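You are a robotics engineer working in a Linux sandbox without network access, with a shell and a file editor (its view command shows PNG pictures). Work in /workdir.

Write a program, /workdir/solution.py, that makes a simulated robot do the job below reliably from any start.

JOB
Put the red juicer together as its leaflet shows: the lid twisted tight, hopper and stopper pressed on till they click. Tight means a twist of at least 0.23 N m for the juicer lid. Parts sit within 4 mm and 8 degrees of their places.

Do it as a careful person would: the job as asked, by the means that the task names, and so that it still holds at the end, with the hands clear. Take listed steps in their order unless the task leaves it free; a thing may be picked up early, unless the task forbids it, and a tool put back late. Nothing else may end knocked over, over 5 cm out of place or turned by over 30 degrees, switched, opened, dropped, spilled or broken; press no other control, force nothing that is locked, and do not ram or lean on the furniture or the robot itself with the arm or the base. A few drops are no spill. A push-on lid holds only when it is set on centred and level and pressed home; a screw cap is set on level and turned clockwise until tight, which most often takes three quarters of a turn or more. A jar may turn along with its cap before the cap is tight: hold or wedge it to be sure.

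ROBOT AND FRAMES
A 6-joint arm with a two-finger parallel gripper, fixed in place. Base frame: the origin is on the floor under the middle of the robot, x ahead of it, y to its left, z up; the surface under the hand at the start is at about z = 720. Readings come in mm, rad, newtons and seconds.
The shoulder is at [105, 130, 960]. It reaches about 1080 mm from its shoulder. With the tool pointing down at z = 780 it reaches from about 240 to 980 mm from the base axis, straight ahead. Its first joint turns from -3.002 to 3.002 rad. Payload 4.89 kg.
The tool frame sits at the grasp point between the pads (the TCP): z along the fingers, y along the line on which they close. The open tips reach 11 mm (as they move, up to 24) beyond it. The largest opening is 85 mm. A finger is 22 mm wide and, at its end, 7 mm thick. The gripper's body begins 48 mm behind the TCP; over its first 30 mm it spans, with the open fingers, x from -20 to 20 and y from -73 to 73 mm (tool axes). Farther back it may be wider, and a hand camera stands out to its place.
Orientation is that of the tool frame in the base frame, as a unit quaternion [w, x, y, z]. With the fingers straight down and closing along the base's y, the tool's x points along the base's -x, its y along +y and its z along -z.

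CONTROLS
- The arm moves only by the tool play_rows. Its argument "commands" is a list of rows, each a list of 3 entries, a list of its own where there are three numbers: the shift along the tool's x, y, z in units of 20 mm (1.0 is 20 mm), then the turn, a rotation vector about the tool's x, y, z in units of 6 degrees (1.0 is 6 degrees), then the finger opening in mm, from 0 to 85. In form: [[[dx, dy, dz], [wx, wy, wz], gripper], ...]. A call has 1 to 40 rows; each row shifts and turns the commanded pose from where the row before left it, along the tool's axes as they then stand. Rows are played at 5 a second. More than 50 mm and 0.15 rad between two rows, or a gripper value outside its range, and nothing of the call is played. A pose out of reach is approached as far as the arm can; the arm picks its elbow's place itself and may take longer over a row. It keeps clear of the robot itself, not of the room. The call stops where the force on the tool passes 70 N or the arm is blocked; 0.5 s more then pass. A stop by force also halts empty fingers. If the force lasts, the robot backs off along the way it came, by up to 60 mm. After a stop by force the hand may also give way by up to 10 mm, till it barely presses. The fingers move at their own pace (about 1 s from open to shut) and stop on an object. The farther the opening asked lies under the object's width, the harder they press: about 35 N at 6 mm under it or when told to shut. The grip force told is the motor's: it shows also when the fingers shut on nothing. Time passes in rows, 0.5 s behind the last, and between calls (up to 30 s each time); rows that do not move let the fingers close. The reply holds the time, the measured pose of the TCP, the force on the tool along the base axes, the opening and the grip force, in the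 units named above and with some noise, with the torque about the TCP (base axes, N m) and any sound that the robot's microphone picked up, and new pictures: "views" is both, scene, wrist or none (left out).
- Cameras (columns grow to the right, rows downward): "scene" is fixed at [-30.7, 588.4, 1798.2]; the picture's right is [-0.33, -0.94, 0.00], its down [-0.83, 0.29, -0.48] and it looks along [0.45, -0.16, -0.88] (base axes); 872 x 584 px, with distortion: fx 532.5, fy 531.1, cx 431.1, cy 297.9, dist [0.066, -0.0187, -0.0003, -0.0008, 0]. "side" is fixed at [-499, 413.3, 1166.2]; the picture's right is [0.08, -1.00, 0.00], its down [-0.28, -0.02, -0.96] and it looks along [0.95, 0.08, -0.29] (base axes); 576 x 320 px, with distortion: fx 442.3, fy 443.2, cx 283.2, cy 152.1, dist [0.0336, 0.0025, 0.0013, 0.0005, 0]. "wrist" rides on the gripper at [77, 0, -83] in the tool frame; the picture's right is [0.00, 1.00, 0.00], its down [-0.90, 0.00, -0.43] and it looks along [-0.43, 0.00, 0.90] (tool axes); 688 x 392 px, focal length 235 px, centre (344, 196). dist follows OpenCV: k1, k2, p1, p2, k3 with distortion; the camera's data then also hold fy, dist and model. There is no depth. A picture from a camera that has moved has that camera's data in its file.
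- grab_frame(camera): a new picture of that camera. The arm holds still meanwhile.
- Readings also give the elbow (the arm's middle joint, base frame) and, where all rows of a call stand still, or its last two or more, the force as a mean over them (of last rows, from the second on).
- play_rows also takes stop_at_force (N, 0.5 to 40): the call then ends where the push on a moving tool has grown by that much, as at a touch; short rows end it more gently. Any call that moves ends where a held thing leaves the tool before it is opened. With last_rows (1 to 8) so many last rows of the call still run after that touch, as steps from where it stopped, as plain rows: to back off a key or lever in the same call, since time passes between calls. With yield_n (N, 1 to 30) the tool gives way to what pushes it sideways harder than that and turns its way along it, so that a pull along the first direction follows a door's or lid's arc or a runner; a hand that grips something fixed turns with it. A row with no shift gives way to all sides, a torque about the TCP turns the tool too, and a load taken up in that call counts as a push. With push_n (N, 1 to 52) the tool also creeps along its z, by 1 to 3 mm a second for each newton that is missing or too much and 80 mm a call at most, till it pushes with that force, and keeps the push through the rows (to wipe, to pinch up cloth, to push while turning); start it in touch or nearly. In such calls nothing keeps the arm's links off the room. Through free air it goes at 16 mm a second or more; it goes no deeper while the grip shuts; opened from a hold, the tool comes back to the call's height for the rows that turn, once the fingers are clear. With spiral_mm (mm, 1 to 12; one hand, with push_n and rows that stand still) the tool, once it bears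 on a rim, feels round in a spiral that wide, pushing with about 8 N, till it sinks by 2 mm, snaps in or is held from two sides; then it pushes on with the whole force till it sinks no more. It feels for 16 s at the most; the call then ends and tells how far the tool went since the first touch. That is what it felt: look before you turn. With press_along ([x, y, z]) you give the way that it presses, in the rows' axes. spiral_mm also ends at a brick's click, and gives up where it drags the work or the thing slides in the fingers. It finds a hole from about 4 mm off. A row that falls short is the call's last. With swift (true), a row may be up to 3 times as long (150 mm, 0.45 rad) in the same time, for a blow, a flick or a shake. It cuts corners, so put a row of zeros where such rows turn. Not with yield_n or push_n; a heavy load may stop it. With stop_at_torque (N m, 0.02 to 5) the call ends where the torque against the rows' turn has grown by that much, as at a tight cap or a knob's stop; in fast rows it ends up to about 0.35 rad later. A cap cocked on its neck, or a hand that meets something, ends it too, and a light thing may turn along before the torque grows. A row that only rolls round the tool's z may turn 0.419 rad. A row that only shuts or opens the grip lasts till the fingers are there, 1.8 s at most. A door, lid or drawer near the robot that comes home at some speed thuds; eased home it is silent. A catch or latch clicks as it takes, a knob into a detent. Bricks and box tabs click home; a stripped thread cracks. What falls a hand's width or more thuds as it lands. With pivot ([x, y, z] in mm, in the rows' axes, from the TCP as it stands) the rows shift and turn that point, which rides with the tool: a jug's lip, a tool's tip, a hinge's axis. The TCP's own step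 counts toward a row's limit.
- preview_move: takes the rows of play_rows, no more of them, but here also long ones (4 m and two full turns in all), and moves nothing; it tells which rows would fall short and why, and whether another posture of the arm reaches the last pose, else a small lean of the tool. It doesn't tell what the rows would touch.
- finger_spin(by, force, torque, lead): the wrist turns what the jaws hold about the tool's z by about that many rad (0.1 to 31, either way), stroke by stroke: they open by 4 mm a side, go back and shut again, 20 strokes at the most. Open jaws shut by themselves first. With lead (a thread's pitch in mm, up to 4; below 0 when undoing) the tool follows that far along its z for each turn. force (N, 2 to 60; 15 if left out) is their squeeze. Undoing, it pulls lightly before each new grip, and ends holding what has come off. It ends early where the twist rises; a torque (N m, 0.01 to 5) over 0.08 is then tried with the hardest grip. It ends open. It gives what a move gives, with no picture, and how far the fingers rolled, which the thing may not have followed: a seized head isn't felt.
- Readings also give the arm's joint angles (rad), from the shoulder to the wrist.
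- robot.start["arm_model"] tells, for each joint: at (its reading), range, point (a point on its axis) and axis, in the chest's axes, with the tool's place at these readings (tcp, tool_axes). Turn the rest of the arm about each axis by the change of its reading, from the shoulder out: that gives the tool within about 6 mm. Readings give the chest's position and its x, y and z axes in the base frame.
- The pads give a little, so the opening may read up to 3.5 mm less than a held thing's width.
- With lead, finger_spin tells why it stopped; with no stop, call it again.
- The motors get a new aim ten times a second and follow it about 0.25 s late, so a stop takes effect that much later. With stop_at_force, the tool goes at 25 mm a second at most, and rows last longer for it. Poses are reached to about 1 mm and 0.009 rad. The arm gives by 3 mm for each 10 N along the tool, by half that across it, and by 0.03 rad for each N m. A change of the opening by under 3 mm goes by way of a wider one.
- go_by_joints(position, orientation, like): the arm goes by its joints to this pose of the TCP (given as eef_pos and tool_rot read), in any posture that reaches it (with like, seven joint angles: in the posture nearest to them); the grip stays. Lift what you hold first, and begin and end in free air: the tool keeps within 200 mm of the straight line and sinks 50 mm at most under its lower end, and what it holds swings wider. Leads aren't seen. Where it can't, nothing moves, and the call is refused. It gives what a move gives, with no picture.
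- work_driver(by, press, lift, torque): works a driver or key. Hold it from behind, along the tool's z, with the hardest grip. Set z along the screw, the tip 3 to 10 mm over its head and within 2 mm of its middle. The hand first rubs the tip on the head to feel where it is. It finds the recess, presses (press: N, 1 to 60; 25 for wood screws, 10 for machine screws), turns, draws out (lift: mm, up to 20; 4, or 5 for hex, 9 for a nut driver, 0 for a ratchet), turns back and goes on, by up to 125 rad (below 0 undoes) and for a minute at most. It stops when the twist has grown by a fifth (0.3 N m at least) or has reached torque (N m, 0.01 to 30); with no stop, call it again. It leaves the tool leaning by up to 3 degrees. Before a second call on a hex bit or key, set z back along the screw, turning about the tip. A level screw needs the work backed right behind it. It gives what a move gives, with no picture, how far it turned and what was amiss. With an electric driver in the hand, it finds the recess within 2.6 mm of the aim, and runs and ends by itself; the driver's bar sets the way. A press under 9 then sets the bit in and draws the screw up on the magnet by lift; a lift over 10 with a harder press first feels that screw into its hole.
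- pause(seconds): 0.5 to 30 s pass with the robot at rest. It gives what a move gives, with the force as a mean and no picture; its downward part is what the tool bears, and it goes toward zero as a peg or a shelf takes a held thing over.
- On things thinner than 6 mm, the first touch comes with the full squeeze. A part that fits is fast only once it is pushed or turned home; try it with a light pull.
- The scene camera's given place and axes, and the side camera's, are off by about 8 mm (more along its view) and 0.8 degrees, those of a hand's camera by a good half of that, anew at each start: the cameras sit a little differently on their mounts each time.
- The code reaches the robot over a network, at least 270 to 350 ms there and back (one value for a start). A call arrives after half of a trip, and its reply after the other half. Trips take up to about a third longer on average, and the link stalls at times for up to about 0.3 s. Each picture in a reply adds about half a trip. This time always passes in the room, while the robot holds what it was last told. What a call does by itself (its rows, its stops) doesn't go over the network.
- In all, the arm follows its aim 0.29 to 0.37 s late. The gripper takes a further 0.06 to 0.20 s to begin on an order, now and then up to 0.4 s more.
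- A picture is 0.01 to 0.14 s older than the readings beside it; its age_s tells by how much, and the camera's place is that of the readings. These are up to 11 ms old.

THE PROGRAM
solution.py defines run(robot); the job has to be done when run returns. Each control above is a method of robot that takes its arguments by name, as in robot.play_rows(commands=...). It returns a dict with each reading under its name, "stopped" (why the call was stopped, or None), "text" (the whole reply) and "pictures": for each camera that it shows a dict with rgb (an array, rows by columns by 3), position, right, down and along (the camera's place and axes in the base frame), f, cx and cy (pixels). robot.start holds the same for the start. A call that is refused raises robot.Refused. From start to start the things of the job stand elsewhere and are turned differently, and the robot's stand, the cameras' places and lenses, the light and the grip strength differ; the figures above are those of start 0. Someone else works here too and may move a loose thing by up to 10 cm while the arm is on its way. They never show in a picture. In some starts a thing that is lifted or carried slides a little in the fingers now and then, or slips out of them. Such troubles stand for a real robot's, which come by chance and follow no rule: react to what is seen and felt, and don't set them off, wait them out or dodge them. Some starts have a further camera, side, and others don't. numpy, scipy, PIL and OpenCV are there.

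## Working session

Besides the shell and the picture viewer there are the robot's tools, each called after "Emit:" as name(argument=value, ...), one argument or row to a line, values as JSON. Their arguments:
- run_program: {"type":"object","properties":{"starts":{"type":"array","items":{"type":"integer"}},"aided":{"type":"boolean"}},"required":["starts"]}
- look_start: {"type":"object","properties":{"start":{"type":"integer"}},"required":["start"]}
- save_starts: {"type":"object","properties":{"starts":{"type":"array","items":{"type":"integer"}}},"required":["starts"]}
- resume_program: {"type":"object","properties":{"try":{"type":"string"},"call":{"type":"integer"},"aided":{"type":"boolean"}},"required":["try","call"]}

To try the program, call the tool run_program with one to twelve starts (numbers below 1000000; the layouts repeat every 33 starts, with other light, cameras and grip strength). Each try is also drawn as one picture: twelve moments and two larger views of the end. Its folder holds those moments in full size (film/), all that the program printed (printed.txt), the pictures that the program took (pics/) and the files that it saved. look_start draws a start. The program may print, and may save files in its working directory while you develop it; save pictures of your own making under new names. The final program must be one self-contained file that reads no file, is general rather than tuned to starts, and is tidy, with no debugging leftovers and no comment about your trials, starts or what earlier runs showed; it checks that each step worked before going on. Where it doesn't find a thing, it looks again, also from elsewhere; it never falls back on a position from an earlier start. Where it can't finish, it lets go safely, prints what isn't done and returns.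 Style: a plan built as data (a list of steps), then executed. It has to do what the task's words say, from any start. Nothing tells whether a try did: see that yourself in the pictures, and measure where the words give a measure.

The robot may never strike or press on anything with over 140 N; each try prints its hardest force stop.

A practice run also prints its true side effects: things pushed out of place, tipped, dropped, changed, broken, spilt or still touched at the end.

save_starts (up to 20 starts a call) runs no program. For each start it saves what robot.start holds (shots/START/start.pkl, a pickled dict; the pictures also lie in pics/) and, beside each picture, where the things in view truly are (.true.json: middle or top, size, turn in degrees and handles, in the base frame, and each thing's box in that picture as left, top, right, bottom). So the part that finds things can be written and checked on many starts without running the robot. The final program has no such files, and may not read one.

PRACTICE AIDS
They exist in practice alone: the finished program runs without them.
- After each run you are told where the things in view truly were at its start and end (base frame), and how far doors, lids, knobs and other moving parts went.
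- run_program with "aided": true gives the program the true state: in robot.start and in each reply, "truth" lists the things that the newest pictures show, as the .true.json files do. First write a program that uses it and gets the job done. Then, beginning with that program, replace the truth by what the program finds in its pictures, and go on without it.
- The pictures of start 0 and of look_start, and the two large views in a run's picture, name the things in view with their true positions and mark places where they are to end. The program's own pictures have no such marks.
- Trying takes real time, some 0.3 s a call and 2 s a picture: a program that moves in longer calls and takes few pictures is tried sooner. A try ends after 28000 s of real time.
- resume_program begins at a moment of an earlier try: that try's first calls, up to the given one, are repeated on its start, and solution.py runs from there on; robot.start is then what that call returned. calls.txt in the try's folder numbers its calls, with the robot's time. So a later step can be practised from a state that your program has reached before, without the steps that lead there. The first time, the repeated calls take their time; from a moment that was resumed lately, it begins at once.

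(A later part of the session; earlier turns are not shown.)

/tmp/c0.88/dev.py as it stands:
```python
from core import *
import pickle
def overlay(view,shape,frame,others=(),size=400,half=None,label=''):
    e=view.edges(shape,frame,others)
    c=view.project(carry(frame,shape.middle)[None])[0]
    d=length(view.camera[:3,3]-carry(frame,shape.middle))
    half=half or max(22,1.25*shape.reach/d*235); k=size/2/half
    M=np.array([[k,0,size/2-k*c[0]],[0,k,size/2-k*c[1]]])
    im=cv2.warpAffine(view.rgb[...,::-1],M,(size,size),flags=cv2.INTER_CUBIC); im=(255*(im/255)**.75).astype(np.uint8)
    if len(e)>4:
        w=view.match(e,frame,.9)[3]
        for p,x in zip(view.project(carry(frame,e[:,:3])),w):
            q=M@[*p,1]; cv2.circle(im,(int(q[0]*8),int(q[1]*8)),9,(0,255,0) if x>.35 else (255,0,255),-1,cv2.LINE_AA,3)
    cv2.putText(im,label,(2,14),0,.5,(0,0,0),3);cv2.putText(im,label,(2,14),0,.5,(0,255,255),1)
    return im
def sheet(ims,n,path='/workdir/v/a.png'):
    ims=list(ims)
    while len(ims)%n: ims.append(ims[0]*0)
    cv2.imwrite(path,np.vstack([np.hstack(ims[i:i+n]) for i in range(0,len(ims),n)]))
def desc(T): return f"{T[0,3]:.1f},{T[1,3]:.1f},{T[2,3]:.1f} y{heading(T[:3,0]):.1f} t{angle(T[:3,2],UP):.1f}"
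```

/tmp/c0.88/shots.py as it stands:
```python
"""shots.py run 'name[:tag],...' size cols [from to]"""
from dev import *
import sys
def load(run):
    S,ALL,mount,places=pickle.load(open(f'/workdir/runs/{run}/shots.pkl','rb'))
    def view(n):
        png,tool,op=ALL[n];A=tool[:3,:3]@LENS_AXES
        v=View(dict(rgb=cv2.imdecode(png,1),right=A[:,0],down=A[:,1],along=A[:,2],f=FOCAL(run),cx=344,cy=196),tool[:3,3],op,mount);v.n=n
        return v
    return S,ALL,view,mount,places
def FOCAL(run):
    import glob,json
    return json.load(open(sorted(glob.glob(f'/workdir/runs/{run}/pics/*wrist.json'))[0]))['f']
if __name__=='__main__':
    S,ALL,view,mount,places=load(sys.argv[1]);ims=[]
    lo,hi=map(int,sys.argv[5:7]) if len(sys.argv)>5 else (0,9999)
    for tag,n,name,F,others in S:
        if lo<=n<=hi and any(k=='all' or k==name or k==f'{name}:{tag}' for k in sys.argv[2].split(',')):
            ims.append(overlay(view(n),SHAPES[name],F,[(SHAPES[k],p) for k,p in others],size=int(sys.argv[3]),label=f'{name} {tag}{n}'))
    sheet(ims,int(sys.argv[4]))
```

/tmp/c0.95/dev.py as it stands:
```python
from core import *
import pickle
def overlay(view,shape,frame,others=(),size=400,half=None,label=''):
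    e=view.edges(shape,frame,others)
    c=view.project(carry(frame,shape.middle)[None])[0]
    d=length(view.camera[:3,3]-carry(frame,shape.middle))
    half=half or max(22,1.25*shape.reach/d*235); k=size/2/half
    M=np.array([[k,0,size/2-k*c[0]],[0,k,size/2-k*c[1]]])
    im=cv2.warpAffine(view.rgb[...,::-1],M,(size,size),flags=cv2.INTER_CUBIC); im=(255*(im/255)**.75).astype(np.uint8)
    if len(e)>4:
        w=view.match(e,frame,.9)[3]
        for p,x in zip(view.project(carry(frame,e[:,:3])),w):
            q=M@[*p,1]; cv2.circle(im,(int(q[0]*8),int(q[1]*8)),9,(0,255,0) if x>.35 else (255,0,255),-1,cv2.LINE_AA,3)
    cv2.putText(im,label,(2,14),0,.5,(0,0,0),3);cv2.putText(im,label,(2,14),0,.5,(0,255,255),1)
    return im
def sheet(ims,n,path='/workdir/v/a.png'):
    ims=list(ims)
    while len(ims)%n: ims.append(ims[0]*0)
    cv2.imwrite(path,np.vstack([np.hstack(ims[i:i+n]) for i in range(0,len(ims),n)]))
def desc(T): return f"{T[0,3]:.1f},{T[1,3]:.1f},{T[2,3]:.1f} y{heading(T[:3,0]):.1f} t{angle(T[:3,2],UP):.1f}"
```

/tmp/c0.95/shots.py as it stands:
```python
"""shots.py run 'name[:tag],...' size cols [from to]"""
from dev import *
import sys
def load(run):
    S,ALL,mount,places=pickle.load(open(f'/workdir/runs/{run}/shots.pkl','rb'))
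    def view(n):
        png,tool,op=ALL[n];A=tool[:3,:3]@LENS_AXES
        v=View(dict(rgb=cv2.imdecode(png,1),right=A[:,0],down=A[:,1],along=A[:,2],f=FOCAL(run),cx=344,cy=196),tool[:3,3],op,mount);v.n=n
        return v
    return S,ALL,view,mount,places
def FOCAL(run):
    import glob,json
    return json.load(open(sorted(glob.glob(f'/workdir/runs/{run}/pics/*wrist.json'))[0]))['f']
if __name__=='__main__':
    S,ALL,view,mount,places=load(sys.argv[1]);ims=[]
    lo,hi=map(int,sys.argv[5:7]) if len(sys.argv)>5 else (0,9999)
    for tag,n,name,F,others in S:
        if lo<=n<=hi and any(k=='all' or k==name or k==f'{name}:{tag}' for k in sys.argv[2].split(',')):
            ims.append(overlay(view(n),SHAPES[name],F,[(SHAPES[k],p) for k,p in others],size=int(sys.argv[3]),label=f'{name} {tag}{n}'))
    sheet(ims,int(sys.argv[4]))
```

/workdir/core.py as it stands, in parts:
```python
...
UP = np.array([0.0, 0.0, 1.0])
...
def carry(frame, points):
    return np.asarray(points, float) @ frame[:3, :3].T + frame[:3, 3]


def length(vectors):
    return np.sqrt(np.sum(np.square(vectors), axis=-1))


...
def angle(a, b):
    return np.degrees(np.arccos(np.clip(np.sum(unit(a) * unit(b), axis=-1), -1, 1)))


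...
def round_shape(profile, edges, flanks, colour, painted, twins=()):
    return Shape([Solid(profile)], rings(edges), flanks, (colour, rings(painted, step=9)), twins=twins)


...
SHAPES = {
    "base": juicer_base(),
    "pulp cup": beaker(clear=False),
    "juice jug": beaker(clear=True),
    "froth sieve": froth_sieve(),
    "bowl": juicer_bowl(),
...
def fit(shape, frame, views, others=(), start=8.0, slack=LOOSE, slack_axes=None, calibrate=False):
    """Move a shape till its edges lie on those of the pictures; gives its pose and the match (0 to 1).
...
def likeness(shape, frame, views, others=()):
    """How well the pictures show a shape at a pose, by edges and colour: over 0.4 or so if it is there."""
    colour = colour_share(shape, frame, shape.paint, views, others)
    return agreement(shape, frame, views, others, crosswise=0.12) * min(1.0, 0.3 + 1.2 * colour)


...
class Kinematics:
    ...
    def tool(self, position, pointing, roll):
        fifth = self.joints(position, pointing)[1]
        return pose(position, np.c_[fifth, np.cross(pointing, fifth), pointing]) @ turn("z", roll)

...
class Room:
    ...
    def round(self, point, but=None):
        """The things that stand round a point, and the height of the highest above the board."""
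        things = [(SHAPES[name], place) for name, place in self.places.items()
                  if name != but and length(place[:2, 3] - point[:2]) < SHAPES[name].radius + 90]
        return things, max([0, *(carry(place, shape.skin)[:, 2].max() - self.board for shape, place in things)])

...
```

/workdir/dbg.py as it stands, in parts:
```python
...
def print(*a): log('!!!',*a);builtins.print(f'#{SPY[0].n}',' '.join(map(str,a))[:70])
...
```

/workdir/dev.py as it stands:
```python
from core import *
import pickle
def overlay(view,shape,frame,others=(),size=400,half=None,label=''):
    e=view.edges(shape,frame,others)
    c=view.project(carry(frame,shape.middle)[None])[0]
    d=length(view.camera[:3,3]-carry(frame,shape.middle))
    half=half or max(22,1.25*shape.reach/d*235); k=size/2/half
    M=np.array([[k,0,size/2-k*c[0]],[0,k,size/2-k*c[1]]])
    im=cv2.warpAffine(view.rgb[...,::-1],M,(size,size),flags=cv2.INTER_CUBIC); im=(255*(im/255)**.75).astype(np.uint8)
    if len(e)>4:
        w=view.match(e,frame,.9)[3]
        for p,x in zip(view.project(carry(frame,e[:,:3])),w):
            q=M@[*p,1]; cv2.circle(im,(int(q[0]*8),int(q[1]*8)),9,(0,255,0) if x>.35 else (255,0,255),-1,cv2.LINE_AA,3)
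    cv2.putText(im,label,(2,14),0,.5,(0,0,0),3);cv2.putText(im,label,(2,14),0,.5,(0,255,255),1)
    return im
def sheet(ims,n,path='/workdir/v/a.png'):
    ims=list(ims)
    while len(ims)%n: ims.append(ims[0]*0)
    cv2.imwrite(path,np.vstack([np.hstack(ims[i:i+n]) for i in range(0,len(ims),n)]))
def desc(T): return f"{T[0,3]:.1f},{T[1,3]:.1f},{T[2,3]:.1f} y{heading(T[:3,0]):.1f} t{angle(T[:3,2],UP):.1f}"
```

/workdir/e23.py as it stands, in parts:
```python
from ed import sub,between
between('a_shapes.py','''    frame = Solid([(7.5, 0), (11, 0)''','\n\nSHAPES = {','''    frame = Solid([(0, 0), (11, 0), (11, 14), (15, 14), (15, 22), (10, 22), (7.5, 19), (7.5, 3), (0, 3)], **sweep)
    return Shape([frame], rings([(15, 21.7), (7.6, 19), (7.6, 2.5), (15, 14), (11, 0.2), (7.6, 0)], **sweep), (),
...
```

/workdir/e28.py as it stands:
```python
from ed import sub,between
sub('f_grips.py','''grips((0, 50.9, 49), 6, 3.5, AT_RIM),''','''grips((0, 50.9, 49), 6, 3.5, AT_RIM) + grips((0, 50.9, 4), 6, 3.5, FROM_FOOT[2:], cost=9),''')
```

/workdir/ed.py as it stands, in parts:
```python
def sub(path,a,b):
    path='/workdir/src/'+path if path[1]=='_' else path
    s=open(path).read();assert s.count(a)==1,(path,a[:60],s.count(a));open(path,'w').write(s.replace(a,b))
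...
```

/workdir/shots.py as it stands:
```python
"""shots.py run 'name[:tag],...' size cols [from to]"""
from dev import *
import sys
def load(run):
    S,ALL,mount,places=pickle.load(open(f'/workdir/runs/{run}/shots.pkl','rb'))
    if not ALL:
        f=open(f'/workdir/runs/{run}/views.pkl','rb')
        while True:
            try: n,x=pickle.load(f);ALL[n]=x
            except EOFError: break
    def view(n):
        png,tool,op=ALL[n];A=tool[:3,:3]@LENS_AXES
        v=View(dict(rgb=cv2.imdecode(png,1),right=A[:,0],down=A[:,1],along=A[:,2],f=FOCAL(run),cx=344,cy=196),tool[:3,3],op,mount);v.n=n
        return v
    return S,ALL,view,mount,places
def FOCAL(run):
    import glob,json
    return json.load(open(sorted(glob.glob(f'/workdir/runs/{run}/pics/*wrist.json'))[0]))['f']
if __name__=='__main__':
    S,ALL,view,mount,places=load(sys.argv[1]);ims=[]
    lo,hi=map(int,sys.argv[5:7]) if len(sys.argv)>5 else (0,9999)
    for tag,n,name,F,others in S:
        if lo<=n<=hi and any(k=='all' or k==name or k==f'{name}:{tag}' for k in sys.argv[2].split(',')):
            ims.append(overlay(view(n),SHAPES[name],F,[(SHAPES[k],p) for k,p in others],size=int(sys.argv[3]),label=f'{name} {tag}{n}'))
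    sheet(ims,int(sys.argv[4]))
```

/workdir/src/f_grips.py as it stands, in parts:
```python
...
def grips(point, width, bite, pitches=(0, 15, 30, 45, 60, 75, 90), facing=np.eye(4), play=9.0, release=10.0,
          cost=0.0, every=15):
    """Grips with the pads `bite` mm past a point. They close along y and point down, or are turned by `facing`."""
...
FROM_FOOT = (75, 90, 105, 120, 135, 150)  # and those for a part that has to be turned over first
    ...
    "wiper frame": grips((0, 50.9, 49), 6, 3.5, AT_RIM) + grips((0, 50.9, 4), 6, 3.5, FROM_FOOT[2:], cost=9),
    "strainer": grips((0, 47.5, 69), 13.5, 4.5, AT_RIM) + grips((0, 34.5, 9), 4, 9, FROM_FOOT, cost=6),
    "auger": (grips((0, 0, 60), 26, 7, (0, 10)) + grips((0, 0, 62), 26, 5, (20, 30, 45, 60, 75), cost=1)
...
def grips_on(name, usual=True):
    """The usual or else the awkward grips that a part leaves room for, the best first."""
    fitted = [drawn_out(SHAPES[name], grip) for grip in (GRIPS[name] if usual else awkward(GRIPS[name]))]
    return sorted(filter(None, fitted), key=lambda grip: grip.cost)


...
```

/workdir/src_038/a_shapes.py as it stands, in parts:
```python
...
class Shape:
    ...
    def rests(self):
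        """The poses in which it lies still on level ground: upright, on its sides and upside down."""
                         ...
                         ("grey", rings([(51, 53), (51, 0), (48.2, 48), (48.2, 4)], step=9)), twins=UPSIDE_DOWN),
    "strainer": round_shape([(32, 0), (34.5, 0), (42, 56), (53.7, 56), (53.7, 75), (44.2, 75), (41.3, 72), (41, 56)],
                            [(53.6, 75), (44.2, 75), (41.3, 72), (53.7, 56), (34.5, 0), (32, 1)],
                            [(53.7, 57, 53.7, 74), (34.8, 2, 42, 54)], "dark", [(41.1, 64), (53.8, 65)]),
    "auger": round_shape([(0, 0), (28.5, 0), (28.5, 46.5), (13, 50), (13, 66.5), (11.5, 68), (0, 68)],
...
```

```bash
cd /workdir && cat src/c_find.py src/g_eyes.py
```

```text
# ---------------------------------------------------------------- finding things

COLOURS = {  # ranges of hue (degrees), saturation and brightness
    "red": ((-14, 16), (0.45, 2), (0.1, 2)),
    "orange": ((17, 58), (0.6, 2), (0.3, 2)),
    "amber": ((22, 52), (0.57, 2), (0.25, 2)),
    "dark": ((-999, 999), (-1, 0.7), (-1, 0.36)),
    "grey": ((-999, 999), (-1, 0.4), (-1, 0.85)),
    "clear": ((-999, 999), (-1, 0.45), (0.27, 2)),
    "white": ((-999, 999), (-1, 0.33), (0.3, 2)),
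    "print": ((-999, 999), (-1, 0.33), (0.6, 2)),
}


def has_colour(rgb, colour, pale=0.0):
    """How well each pixel fits a colour, from 0 to 1; it may be less saturated by `pale`."""
    hsv = cv2.cvtColor(rgb.astype(np.float32) / 255, cv2.COLOR_RGB2HSV)
    hsv[..., 0] = (hsv[..., 0] + 180) % 360 - 180
    hsv[..., 1] *= 1 + 10 * np.maximum(hsv[..., 2] - 0.92, 0)  # bright light bleaches
    low, high = np.array(COLOURS[colour], np.float32).T
    low[1] -= pale
    return np.clip(0.5 + np.minimum(hsv - low, high - hsv) / np.float32([8, 0.14, 0.12]), 0, 1).min(axis=-1)


def colour_share(shape, frame, paint, views, others=()):
    """The share of a shape's painted points that show their colour; those seen at a slant count less."""
    (colour, points), found, expected = paint, 0.05, 0.1
    for view in views:
        shown = view.visible(shape, frame, points, others)[:, :3]
        if len(shown):
            toward = unit(carry(inverse(frame), view.camera[:3, 3]) - shown)
            weights = 0.05 + np.clip(shape.distance(shown + 6 * toward) / 6, 0, 1) ** 2
            found += has_colour(sample(view.rgb, view.project(carry(frame, shown))[None]), colour, 0.05)[0] @ weights
            expected += weights.sum()
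    return found / expected


def likeness(shape, frame, views, others=()):
    """How well the pictures show a shape at a pose, by edges and colour: over 0.4 or so if it is there."""
    colour = colour_share(shape, frame, shape.paint, views, others)
    return agreement(shape, frame, views, others, crosswise=0.12) * min(1.0, 0.3 + 1.2 * colour)


class Sweep:
    """What the pictures show on level planes over a patch of the table, for shapes up to `rise` above it."""

    CELL, LAYER = 2.0, 8.0
    DEPTH, BORDER = 19, 60  # how many layers and cells a shape may reach

    def __init__(self, views, middle, half, rise=0.0):
        self.views, self.colours = views, {}
        self.corner = middle @ shift(-half[0], -half[1])
        self.size = (int(rise / self.LAYER) + 1, *(int(2 * side / self.CELL) for side in half[::-1]))
        pictures = [cv2.GaussianBlur(view.rgb, (3, 3), 0.6) for view in views]
        self.edges = self.volume(pictures, self.doubled, 2)

    @staticmethod
    def doubled(picture, view):
        """The direction of a picture's edges as a doubled angle, whatever their contrast."""
        xx, xy, yy = cv2.split(edge_tensor(picture, view.grain, shadows=4))
        return np.array([xx - yy, 2 * xy]) / (cv2.dilate(xx + yy, np.ones((5, 5))) + 1.5)

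    def volume(self, images, feature, count):
        """A feature of the views' images on all planes, as a mean over the views that show each cell."""
        lifts, height, width = self.size
        volume = np.zeros((count, lifts + self.DEPTH, height + 2 * self.BORDER, width + 2 * self.BORDER), np.float32)
        for index in range(volume.shape[1]):
            plane = self.corner @ shift(z=index * self.LAYER) @ np.diag([self.CELL, self.CELL, 0, 1])[:, [0, 1, 3]]
            sums, weights = np.zeros((count, height, width), np.float32), np.float32(0.3)
            for view, image in zip(self.views, images):
                shown = view.laid_flat(view.free, plane, (width, height))
                if shown.any():
                    sums += shown * feature(view.laid_flat(image, plane, (width, height)), view)
                    weights = weights + shown
            for part, inner in zip(sums / weights, volume[:, index, self.BORDER:-self.BORDER, self.BORDER:]):
                inner[:, :width] = cv2.GaussianBlur(part, (0, 0), 1.2)
        return volume

    def colour(self, name):
        if name not in self.colours:
            images = [has_colour(view.rgb, name) for view in self.views]
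            self.colours = {name: self.volume(images, lambda image, view: image, 1)[0]}
        return self.colours[name]

    def gather(self, volume, points, weights):
        """For each cell, the weighted sum of a volume at points round it."""
        steps = np.rint(points[:, ::-1] / (self.LAYER, self.CELL, self.CELL)).astype(int)
        steps = np.clip(steps + (0, self.BORDER, self.BORDER), 0, np.subtract(volume.shape, self.size))
        steps, index = np.unique(steps, axis=0, return_inverse=True)
        total = np.zeros(self.size, np.float32)
        for step, weight in zip(steps, np.bincount(index.ravel(), weights).astype(np.float32)):
            if abs(weight) > 0.1:
                total += weight * volume[tuple(map(slice, step, step + self.size))]
        return total

    def template(self, shape, rest, samples):
        """Samples of a resting shape, with the share of views from above that show each."""
        back = inverse(rest)
        eyes = [(170 * np.cos(t), 170 * np.sin(t), 380) for t in np.arange(6) * np.pi / 3]
        weights = np.mean([~shape.hides(samples[:, :3], carry(back, eye), True) for eye in eyes], axis=0)
        return carry(rest, samples[:, :3]), samples[:, 3:] @ rest[:3, :3].T, weights

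    def guesses(self, shape, rest):
        """The poses at which a shape that rests in this way fits, the best first."""
        rest = shift(*-carry(rest, shape.middle)[:2]) @ rest
        points, along, weights = self.template(shape, rest, shape.outline(carry(inverse(rest), (1, 1, 900))))
        weights = weights * (np.abs(along[:, 2]) < 0.6)
        painted, _, shown = self.template(shape, rest, shape.paint[1])
        upright = abs(rest[2, 2]) > 0.99
        if not upright:  # the few edges along a lying shape tell most
            lengthwise = np.abs(along @ rest[:3, 2]) > 0.6
            weights[lengthwise] *= np.clip(weights @ ~lengthwise / (weights @ lengthwise + 1), 1, 4)
        yaws = np.arange(0, (shape.repeats or 1) if upright else 360, 12 if upright else 18)
        maps = np.zeros((len(yaws), *self.size), np.float32)
        for yaw, scores in zip(yaws, maps):
            doubled = 2 * (np.arctan2(along[:, 1], along[:, 0]) + np.radians(yaw + 90))
            edges = sum(self.gather(volume, carry(turn("z", yaw), points), weights * part)
                        for volume, part in zip(self.edges, (np.cos(doubled), np.sin(doubled))))
            colour = self.gather(self.colour(shape.paint[0]), carry(turn("z", yaw), painted), shown)
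            scores[:] = edges / weights.sum() * (0.15 + (colour + 0.01) / (shown.sum() + 0.02))
        tops = maximum_filter(maps, (len(yaws) if upright else 5, 3, 15, 15), mode=["wrap"] + 3 * ["nearest"])
        peaks = (maps == tops) & (maps > 0)
        for index, lift, row, column in np.argwhere(peaks)[np.argsort(-maps[peaks])][:300]:
            place = shift(column * self.CELL, row * self.CELL, lift * self.LAYER)
            yield self.corner @ place @ turn("z", yaws[index]) @ rest


def apart(shape, frame, others):
    """Whether a shape would lie neither within one of the others, nor round it, nor through it."""
    middle, skin = carry(frame, shape.middle), carry(frame, shape.skin)
    return all(length((middle - carry(place, other.middle))[:2]) > 0.6 * max(shape.radius, min(other.radius, 64))
               and np.mean(other.distance(carry(inverse(place), skin)) < 0) < 0.07 for other, place in others
               if length(middle - carry(place, other.middle)) < shape.reach + other.reach)


def lodged(shape, frame, others):
    """Whether a shape would rest on the others or in them, neither floating nor sunk into their walls."""
    skin = carry(frame, shape.skin[::2])
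    gaps = np.min([0 * skin[:, 0] + 99, *(other.distance(carry(inverse(place), skin)) for other, place in others)], 0)
    return gaps.min() < 8 and np.mean(gaps < -6) < 0.05


def best_views(views, shape, frame, count=4):
    """The views that show most of a shape, from nearest."""
    points = carry(frame, shape.edges[::3, :3])
    worth = [view.shows(points).mean() ** 2 / length(view.camera[:3, 3] - frame[:3, 3]) for view in views]
    return [views[index] for index in np.argsort(worth)[::-1][:count] if worth[index] > 0]


def search(shape, sweep, possible, others=(), count=3, rests=None, start=7.0):
    """The `possible` pose that suits a shape best, with its likeness. Guesses may be off by `start` mm."""
    found = [(None, 0.0)]

    def guesses():
        for rest in rests or shape.rests():
            ranked = (guess for guess in sweep.guesses(shape, rest) if possible(shape, guess, others))
            yield from ((guess, start) for guess in islice(ranked, count if abs(rest[2, 2]) > 0.99 else 4 * count))
        dice = np.random.default_rng(0)
        for frame, score in (entry for _ in range(2) for entry in count * found[:5]):  # near misses are shaken up
            if score > 0.12:
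                jolt = pose(shape.middle + dice.normal(0, 0.15 * shape.reach, 3), spin(dice.normal(0, 0.2, 3)))
                yield frame @ jolt @ shift(*-shape.middle), max(start, 0.25 * shape.reach)

    for guess, error in guesses():
        views = best_views(sweep.views, shape, guess)
        near = [(other, place) for other, place in others if length(place[:2, 3] - guess[:2, 3]) < 300]
        if views:
            pixels = error * views[0].focal / length(views[0].camera[:3, 3] - guess[:3, 3])
            frame = fit(shape, guess, views, near, pixels, slack=(9, 9, 6, 12, 12, 15))[0]
            if possible(shape, frame, near):
                found.append((frame, likeness(shape, frame, views, near) * (1.0 if frame[2, 2] > 0.95 else 0.88)))
                found.sort(key=lambda entry: -entry[1])
        if found[0][1] > 0.5:
            break
    return found[0]


# ---------------------------------------------------------------- looking

SURE = 0.36   # the likeness from which a thing counts as seen
PLAIN = 0.45  # and from which no other pose is tried
FAINT = 0.22  # and from which a place is worth a close look
SURVEYS = [(320, 4, 2), (250, 6, 3)]  # the distance, columns and rows of views over the table, coarse and fine
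LEANS = (0, 20, 40, 60, 85, 110, 135, 160, 180)  # that are tried for a part which has fallen onto other things


def levelled(shape, frame):
    """The pose stood exactly upright, about the shape's middle."""
    middle = carry(frame, shape.middle)
    return pose(middle, swing(frame[:3, 2], UP) @ frame[:3, :3]) @ shift(*-shape.middle)


def evidence(shape, frame, match, views, others):
    """How many more of a shape's edges the views show than chance would, with a little credit for standing upright."""
    return (match - 0.25 + 0.03 * frame[2, 2]) * sum(len(view.edges(shape, frame, others)) for view in views)


class Eyes:
    """Keeps the room's list of what stands where true, with the hand camera."""

    def __init__(self, pilot):
        self.pilot, self.arm, self.room = pilot, pilot.arm, pilot.room
        self.hunches = []  # likeness and pose of whatever a search has seen at least faintly

    def find_base(self):
        """Find the juicer's base, and measure on it how the camera sits on the hand."""
        shape, views = SHAPES["base"], [self.arm.view or self.arm.look()]
        for azimuth, distance in ((20, 560), (45, 600), (-10, 560), (30, 700), (65, 560), (-35, 560), (5, 700)):
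            position = carry(turn("z", azimuth), (distance, 0, self.room.board + 400))
            views.append(self.pilot.travel(self.pilot.kinematics.tool(position, -UP, 0), look=True))
            sweep = Sweep(views, shift(560, 200, self.room.board), (420, 680))
            frame, score = search(shape, sweep, apart, rests=[np.eye(4)], start=12)
            if score > 0.25 and len(views) > 2 and self.calibrate(frame, views):
                return
        raise Trouble("the juicer's base is nowhere to be seen")

    def calibrate(self, guess, views):
        shape, room = SHAPES["base"], self.room
        outward = unit(np.append(guess[:2, 3], 0))
        yaw = heading(guess[:3, 0]) + 180 * (guess[:3, 1] @ outward < 0)
        room.bench = room.places["base"] = shift(*guess[:2, 3], room.board) @ turn("z", yaw)
        sights = [(0.15, -0.5, 270), (0.05, 0, 330), (0.8, 0, 250), (0.15, 0.5, 270), (-0.4, 0.3, 240)]
        views = views + [self.pilot.look_at(carry(room.bench, (0, 0, 90)), distance,
                                            out * outward + side * np.cross(UP, outward) - UP)
                         for out, side, distance in sights]
        frame, score = fit(shape, room.bench, views, (), 14, (30, 30, 0.5, 0.01, 0.01, 10), calibrate=True)
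        if score < 0.45:
            self.arm.mount[:], room.bench, room.places = pose(LENS, LENS_AXES), None, {}
            return False
        room.bench = frame
        room.places["base"] = max((frame, about(frame, 180)),
                                  key=lambda turned: colour_share(shape, turned, ("print", LABELS), views[-5:]))
        return True

    def known(self, but=None):
        return [(SHAPES[name], place) for name, place in self.room.places.items() if name != but]

    def possible(self, shape, frame, others):
        return (shape.lowest(frame) > self.room.board - BOARD - 9 and apart(shape, frame, others)
                and self.room.backdrop(carry(frame, shape.skin[::4])).min() > -20)

    def survey(self, names, distance, columns, rows):
        """Look over the whole table for the things named, then closely at each one in doubt."""
        base, views = self.room.bench, []
        for row, behind in enumerate(np.linspace(-170, 110, rows)):
            for along in np.linspace(-430, 430, columns)[::(-1) ** row]:
                views.append(self.pilot.look_at(carry(base, (along, behind, 0)), distance, -UP, above=230))
        sweep = Sweep(views, base @ shift(0, -40, -BOARD / 2), (630, 340))
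        doubtful = {}
        for name in names:
            frame, score = search(SHAPES[name], sweep, self.possible, self.known(), rests=[np.eye(4)])
            if score > PLAIN:
                self.room.places[name] = frame
            else:
                doubtful[name] = score
        for name in sorted(doubtful, key=doubtful.get, reverse=True):
            shape, ruled_out = SHAPES[name], []
            for _ in range(3):
                frame, _ = search(shape, sweep, self.possible, self.known() + ruled_out, count=5)
                if frame is None or self.search_round(name, carry(frame, shape.middle), 200, hint=frame):
                    break
                ruled_out.append((SHAPES["stopper"], shift(*carry(frame, shape.middle) - SHAPES["stopper"].middle)))

    def two_views(self, name, point, distance, unlike=()):
        """Views of a point, with the hand too high to meet a thing that may lie anywhere round it."""
        above = max(130, self.room.round(point, but=name)[1] + SHAPES[name].height + 50)
        first = self.pilot.look_at(point, distance, unlike=unlike, above=above)
        return [first, self.pilot.look_at(point, distance, unlike=[*unlike, first], above=above)]

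    def search_round(self, name, point, distance, views=None, hint=None, least=SURE):
        """Search the table round a point, in the given views or in new ones; gives whether the thing was found."""
        shape, others = SHAPES[name], self.known(but=name)
        views = views or self.two_views(name, point, distance)
        sweep = Sweep(views, shift(*point[:2], self.room.board - BOARD / 2), [0.85 * distance] * 2, 0.3 * shape.reach)
        frame, score = search(shape, sweep, self.possible, others, count=5)
        if hint is not None:
            hint = fit(shape, hint, views, others, 6)[0]
            if (hinted := likeness(shape, hint, views, others)) > score and self.possible(shape, hint, others):
                frame, score = hint, hinted
        if score > FAINT:
            self.hunches.append((score, frame))
        if score > least:
            self.room.places[name] = frame
        return score > least

    def search_aloft(self, name, point, views=()):
        """Search on and in the things that stand round a point."""
        shape, floor = SHAPES[name], self.room.board
        others, top = self.room.round(point, but=name)
        if others:
            views = [*views, *self.two_views(name, np.append(point[:2], floor + 0.8 * top), 230, views)]
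            rests = [shape.grounded(turn("y", lean) @ turn("z", roll)) for lean in LEANS
                     for roll in range(0, shape.repeats if shape.repeats and lean % 180 else 1, 60)]
            sweep = Sweep(views, shift(*point[:2], floor), [80 + shape.radius] * 2, rise=top + 4)
            frame, score = search(shape, sweep, lodged, others, 2, rests, start=5 + 0.15 * shape.reach)
            if score > SURE and not (name == "pusher" and frame[2, 2] < -0.6):  # the empty feed tube looks like that
                self.room.places[name] = frame

    def measure(self, name, views, start=6.0, twins=True):
        """Fit a thing anew to these views; gives its likeness. It counts as upright unless they show otherwise."""
        shape, others, floor = SHAPES[name], self.room.others(name), self.room.board
        frame, score = fit(shape, self.room.places[name], views, others, start)
        if twins:
            guesses = [frame @ shift(*shape.middle) @ twin @ shift(*-shape.middle) for twin in shape.twins]
            guesses = [guess for guess in guesses if shape.lowest(guess) < max(shape.lowest(frame), floor) + 4]
            fits = [(frame, score), *(fit(shape, guess, views, others, start) for guess in guesses)]
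            untried = [found for found in fits if found[0][:3, 2] @ self.room.tried.get(name, 0 * UP) < 0.6]
            frame, score = max(untried or fits, key=lambda found: evidence(shape, *found, views, others))
        if angle(frame[:3, 2], UP) < 14:
            level, level_score = fit(shape, levelled(shape, frame), views, others, 2, (9, 9, 9, 0.02, 0.02, 9))
            frame = level if level_score > 0.94 * score else frame
        score = likeness(shape, frame, views, others)
        if score > SURE:
            self.room.places[name] = frame
        return score

    def follow_up(self, name, views):
        """Correct the place of a standing thing that may have slid a little."""
        shape, place, others = SHAPES[name], self.room.places[name], self.room.others(name)
        frame, score = fit(shape, place, views, others, 6, (5, 5, 0.05, 0.02, 0.02, 3))
        if score > max(0.3, agreement(shape, place, views, others)):
            self.room.places[name] = frame

    def inspect(self, name):
        """Two close views of the place where a thing is thought to be."""
        shape = SHAPES[name]
        middle, self.arm.opening = carry(self.room.places[name], shape.middle), 85.0
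        first = self.pilot.look_at(middle, 130 + shape.reach, shows=name)
        return [first, self.pilot.look_at(middle, 130 + shape.reach, unlike=[first], shows=name)]

    def confirm(self, name):
        """Close views that show a thing at its place or just beside it; if there are none, the place is forgotten."""
        for _ in range(4 * (name in self.room.places)):
            views = self.inspect(name)
            score = self.measure(name, views)
            point = carry(self.room.places[name], SHAPES[name].middle)
            if score > PLAIN or not self.search_round(name, point, 180, views, least=max(SURE, score + 0.06)):
                if score > SURE:
                    return views
                break
        self.room.places.pop(name, None)
        return None

    def try_hunches(self, name, count):
        """Take a thing to be at each of the likeliest places in turn."""
        shape, frames = SHAPES[name], [frame for _, frame in sorted(self.hunches, key=lambda hunch: -hunch[0])]
        while frames and count:
            self.room.places[name], count = frames[0], count - 1
            frames = [frame for frame in frames if length(carry(frame - frames[0], shape.middle)) > 40]
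            yield
        self.hunches = []

    def searches(self, name, point):
        """Ever wider searches for a thing that has gone from a point or has fallen there."""
        self.room.lost, self.hunches = name, []
        if point is not None:
            views = self.two_views(name, point, 310)
            yield self.search_round(name, point, 310, views)
            yield self.search_aloft(name, point, views)
            yield from self.try_hunches(name, 1)
        yield self.survey([name], *SURVEYS[0])
        yield self.search_aloft(name, self.room.bench[:3, 3])
        yield from self.try_hunches(name, 1)
        yield self.survey([name], *SURVEYS[1])
        self.room.lost = None
        yield from self.try_hunches(name, 3)

    def locate(self, name, point=None):
        """Find a thing where it was last seen, near there or anywhere; gives close views of it."""
        if name in self.room.places:
            point = carry(self.room.places[name], SHAPES[name].middle)
            if views := self.confirm(name):
                return views
        for _ in self.searches(name, point):
            if self.confirm(name):
                self.room.lost = None
                views = self.inspect(name)
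                self.measure(name, views)
                return views
        raise Trouble(f"the {name} is nowhere to be seen")
```

```bash
cd /workdir && cat > t80.py <<'E'
from shots import *
import glob,time
old=SHAPES['strainer']
def model(R,r,h,wall):
    return round_shape([(r,0),(R,0),(R,h),(wall,56),(53.7,56),(53.7,75),(44.2,75),(41.3,72),(41,56)],
      [(53.6,75),(44.2,75),(41.3,72),(53.7,56),(R,0),(r,1)],[(53.7,57,53.7,74),(R,2,wall,54)],"dark",[(41.1,64),(53.8,65),(49,56)])
S,ALL,view,mount,places=load('039_start211')
ms=[s for s in S if s[2]=='strainer' and s[0]=='m' and s[1] in (379,383)]
t=time.time()
s=ms[0];V=[view(379),view(380)];F=s[3];oth=[(SHAPES[k],q) for k,q in s[4] if length(q[:2,3]-F[:2,3])<250]
f=fit(old,F,V,oth,6);print('old',desc(f[0]),round(f[1],2),round(likeness(old,f[0],V,oth),2))
for R in (34.5,36,37.5,39):
  for r in (30.5,32):
    for wall in (42,44):
        sh=model(R,r,5,wall);f=fit(sh,F,V,oth,6);print(R,r,wall,desc(f[0]),round(f[1],2),round(likeness(sh,f[0],V,oth),2))
print(time.time()-t)
E
PYTHONPATH=. timeout 200 python3 t80.py
```

```text
Traceback (most recent call last):
  File "/workdir/t80.py", line 1, in <module>
    from shots import *
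  File "/workdir/shots.py", line 2, in <module>
    from dev import *
  File "/workdir/dev.py", line 1, in <module>
    from core import *
  File "/workdir/core.py", line 14, in <module>
    import cv2
ModuleNotFoundError: No module named 'cv2'
```

```bash
cd /workdir && echo $PYTHONPATH; timeout 200 python3 t80.py
```

```text
old 429.1,403.9,801.9 y142.5 t176.9 0.42 0.41
34.5 30.5 42 428.8,404.9,802.4 y142.5 t177.8 0.42 0.42
34.5 30.5 44 428.9,404.9,802.5 y142.5 t177.8 0.43 0.43
34.5 32 42 428.8,403.9,801.7 y142.5 t177.0 0.41 0.41
34.5 32 44 428.9,403.9,801.9 y142.5 t177.1 0.43 0.43
36 30.5 42 427.8,406.2,802.9 y142.5 t179.2 0.46 0.46
36 30.5 44 427.6,406.3,802.9 y142.5 t179.4 0.47 0.47
36 32 42 427.4,406.7,803.4 y142.5 t179.8 0.5 0.5
36 32 44 427.4,406.7,803.5 y142.5 t179.8 0.52 0.52
37.5 30.5 42 427.7,405.8,801.9 y142.5 t178.9 0.47 0.47
37.5 30.5 44 427.5,406.1,801.8 y142.5 t179.1 0.5 0.5
37.5 32 42 427.5,406.7,801.2 y142.5 t179.7 0.46 0.46
37.5 32 44 427.5,406.8,801.2 y142.5 t179.7 0.49 0.49
39 30.5 42 428.9,405.8,801.7 y142.5 t178.2 0.4 0.4
39 30.5 44 428.9,405.9,801.6 y142.5 t178.3 0.42 0.42
39 32 42 428.5,407.0,800.0 y142.5 t178.5 0.41 0.41
39 32 44 428.3,407.2,800.0 y142.5 t178.7 0.43 0.43
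3.1293437480926514
```

```bash
cd /workdir && cat > t81.py <<'E'
from shots import *
import glob,time
old=SHAPES['strainer']
def model(R,r,wall,paint):
    return round_shape([(r,0),(R,0),(wall,56),(53.7,56),(53.7,75),(44.2,75),(41.3,72),(41,56)],
      [(53.6,75),(44.2,75),(41.3,72),(53.7,56),(R,0),(r,1)],[(53.7,57,53.7,74),(R,2,wall,54)],"dark",paint)
sh=model(36.4,32,44,[(41.1,64),(53.8,65)])
t=time.time();D=[]
for p in sorted(glob.glob('runs/03[358]*/views.pkl')):
    run=p.split('/')[1]
    S,ALL,view,mount,places=load(run)
    ms=[s for s in S if s[0]=='m' and s[2]=='strainer'];out=[]
    for a,b in zip(ms,ms[1:]):
        if np.allclose(a[3],b[3]) and 0<b[1]-a[1]<3 and len(out)<4:
            vs=[view(a[1]),view(b[1])];F=a[3];oth=[(SHAPES[k],q) for k,q in a[4] if length(q[:2,3]-F[:2,3])<330]
            o=fit(old,F,vs,oth,6);n=fit(sh,F,vs,oth,6)
            out.append(f"z{F[2,3]:.0f} {likeness(old,o[0],vs,oth):.2f}>{likeness(sh,n[0],vs,oth):.2f} t{angle(o[0][:3,2],UP):.1f}>{angle(n[0][:3,2],UP):.1f} d{length(carry(o[0]-n[0],sh.skin)).max():.1f}")
    for s in [s for s in S if s[0]=='hand' and s[2]=='strainer'][:3]:
        vs=[view(s[1])];F=s[3];oth=[(SHAPES[k],q) for k,q in s[4] if length(q[:2,3]-F[:2,3])<200];A=(3,(3,1,3,2,3,2),vs[0].tool[:3,:3])
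        o=fit(old,F,vs,oth,*A);n=fit(sh,F,vs,oth,*A);out.append(f"H {o[1]:.2f}>{n[1]:.2f} d{length(carry(o[0]-n[0],sh.skin)).max():.1f}")
    print(run[2:],'; '.join(out))
    if time.time()-t>100: break
E
timeout 200 python3 t81.py
```

```text
3_start200 
5_start187 z726 0.63>0.64 t9.1>9.1 d0.0; z762 0.52>0.55 t73.2>73.1 d0.4; z762 0.43>0.53 t73.4>73.4 d0.2; z762 0.43>0.55 t73.4>73.4 d0.3; H 0.60>0.64 d0.3; H 0.49>0.51 d0.5; H 0.51>0.51 d0.0
5_start194 z728 0.75>0.75 t0.1>0.1 d0.0; z728 0.73>0.73 t0.3>0.3 d0.0; z870 0.71>0.71 t3.5>3.5 d0.0; z870 0.72>0.72 t3.5>3.5 d0.0; H 0.78>0.78 d0.1; H 0.70>0.68 d0.0; H 0.72>0.72 d0.0
5_start198 z725 0.74>0.75 t8.4>8.4 d0.0; z762 0.45>0.58 t73.1>73.0 d0.9; z762 0.47>0.55 t73.3>73.1 d0.8; z763 0.44>0.58 t73.2>73.1 d0.6; H 0.75>0.75 d0.0; H 0.71>0.71 d0.0; H 0.48>0.57 d1.9
5_start201 z728 0.71>0.71 t0.0>0.0 d0.0; z762 0.40>0.49 t72.6>72.5 d0.5; z762 0.40>0.49 t72.5>72.5 d0.2; z763 0.40>0.49 t72.7>72.6 d0.4; H 0.59>0.68 d0.5; H 0.43>0.47 d0.3; H 0.57>0.57 d0.0
5_start202 z725 0.68>0.68 t8.3>8.3 d0.1; z762 0.46>0.57 t72.8>72.6 d0.5; z762 0.47>0.58 t72.8>72.6 d0.6; z762 0.46>0.57 t72.9>72.7 d0.7; H 0.77>0.77 d0.1; H 0.59>0.58 d0.1; H 0.50>0.54 d1.8
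5_start203 z729 0.72>0.72 t0.2>0.2 d0.0; z756 0.57>0.61 t72.8>72.1 d2.9; z756 0.46>0.50 t72.9>72.6 d0.8; z756 0.49>0.53 t73.0>72.7 d0.7; H 0.61>0.67 d0.3; H 0.52>0.57 d0.6; H 0.49>0.57 d0.2
8_start207 z725 0.66>0.66 t7.5>7.5 d0.0; z868 0.67>0.67 t0.7>0.7 d0.0; H 0.71>0.71 d0.1; H 0.58>0.57 d0.0; H 0.59>0.59 d0.0
8_start211 z728 0.68>0.68 t0.2>0.2 d0.0; z868 0.69>0.69 t0.4>0.4 d0.0; H 0.77>0.77 d0.4; H 0.65>0.66 d0.6; H 0.75>0.75 d0.0
8_start212 z727 0.70>0.69 t10.0>10.0 d0.1; z868 0.75>0.75 t0.1>0.1 d0.0; H 0.63>0.70 d0.1; H 0.63>0.67 d0.3; H 0.66>0.70 d1.2
8_start213 z728 0.73>0.73 t0.2>0.2 d0.0; z868 0.75>0.75 t0.1>0.1 d0.0; H 0.76>0.76 d0.0; H 0.71>0.71 d0.0; H 0.75>0.75 d0.0
8_start214 z720 0.53>0.54 t0.2>0.1 d0.2; z868 0.63>0.63 t0.6>0.6 d0.0; H 0.51>0.61 d1.6; H 0.44>0.49 d2.2; H 0.56>0.57 d2.1
8_start215 z724 0.70>0.70 t6.6>6.6 d0.0; z868 0.72>0.72 t0.0>0.0 d0.0; H 0.77>0.76 d0.1; H 0.73>0.72 d0.1; H 0.76>0.76 d0.0
8_start217 z728 0.62>0.62 t1.1>1.1 d0.0; z868 0.64>0.64 t0.9>0.9 d0.0; H 0.72>0.72 d0.0; H 0.60>0.60 d0.0; H 0.66>0.66 d0.0
8_start218 z729 0.76>0.76 t0.0>0.0 d0.0; z868 0.74>0.74 t0.1>0.1 d0.0; H 0.75>0.75 d0.2; H 0.66>0.65 d0.0; H 0.69>0.69 d0.0
8_start219 z726 0.76>0.75 t9.6>9.6 d0.0; z868 0.75>0.75 t0.2>0.2 d0.0; H 0.78>0.79 d0.3; H 0.64>0.66 d0.5; H 0.70>0.70 d0.0
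8_start220 z726 0.69>0.70 t9.2>9.2 d0.0; z868 0.72>0.72 t0.4>0.4 d0.0; H 0.73>0.74 d0.3; H 0.66>0.66 d0.5; H 0.70>0.70 d0.0
8_start221 z728 0.64>0.64 t0.3>0.3 d0.0; z868 0.75>0.75 t0.4>0.4 d0.0; H 0.74>0.74 d0.0; H 0.67>0.67 d0.1; H 0.71>0.71 d0.0
8_start222 z727 0.62>0.62 t0.3>0.3 d0.0; z868 0.61>0.61 t0.7>0.7 d0.0; H 0.72>0.73 d0.2; H 0.60>0.61 d0.3; H 0.66>0.66 d0.0
```

```bash
cd /workdir && cat > e29.py <<'E'
from ed import *
sub('a_shapes.py','[(32, 0), (34.5, 0), (42, 56),','[(32, 0), (36.4, 0), (44, 56),')
sub('a_shapes.py','(53.7, 56), (34.5, 0), (32, 1)]','(53.7, 56), (36.4, 0), (32, 1)]')
sub('a_shapes.py','(34.8, 2, 42, 54)','(36.4, 2, 44, 54)')
sub('f_grips.py','grips((0, 34.5, 9), 4, 9, FROM_FOOT, cost=6)','grips((0, 35, 9), 5.5, 9, FROM_FOOT, cost=6)')
E
python3 e29.py && python3 build.py && awk 'length>120' solution.py && python3 -c "
import solution as s
for n in s.GRIPS: print(n,len(s.grips_on(n)),len(s.SHAPES[n].rests()))
" && (python3 -m pyflakes solution.py 2>&1 | head) ; cp -r src src_040; grep -n "open(\|pickle\|truth\|imwrite" solution.py
```

```text
pulp cup 65 4
juice jug 65 4
froth sieve 61 4
bowl 33 3
hub seal 9 3
wiper frame 30 3
strainer 30 3
auger 29 4
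lid 25 4
hopper 26 3
pusher 41 3
stopper 29 4
python3.13: No module named pyflakes
```

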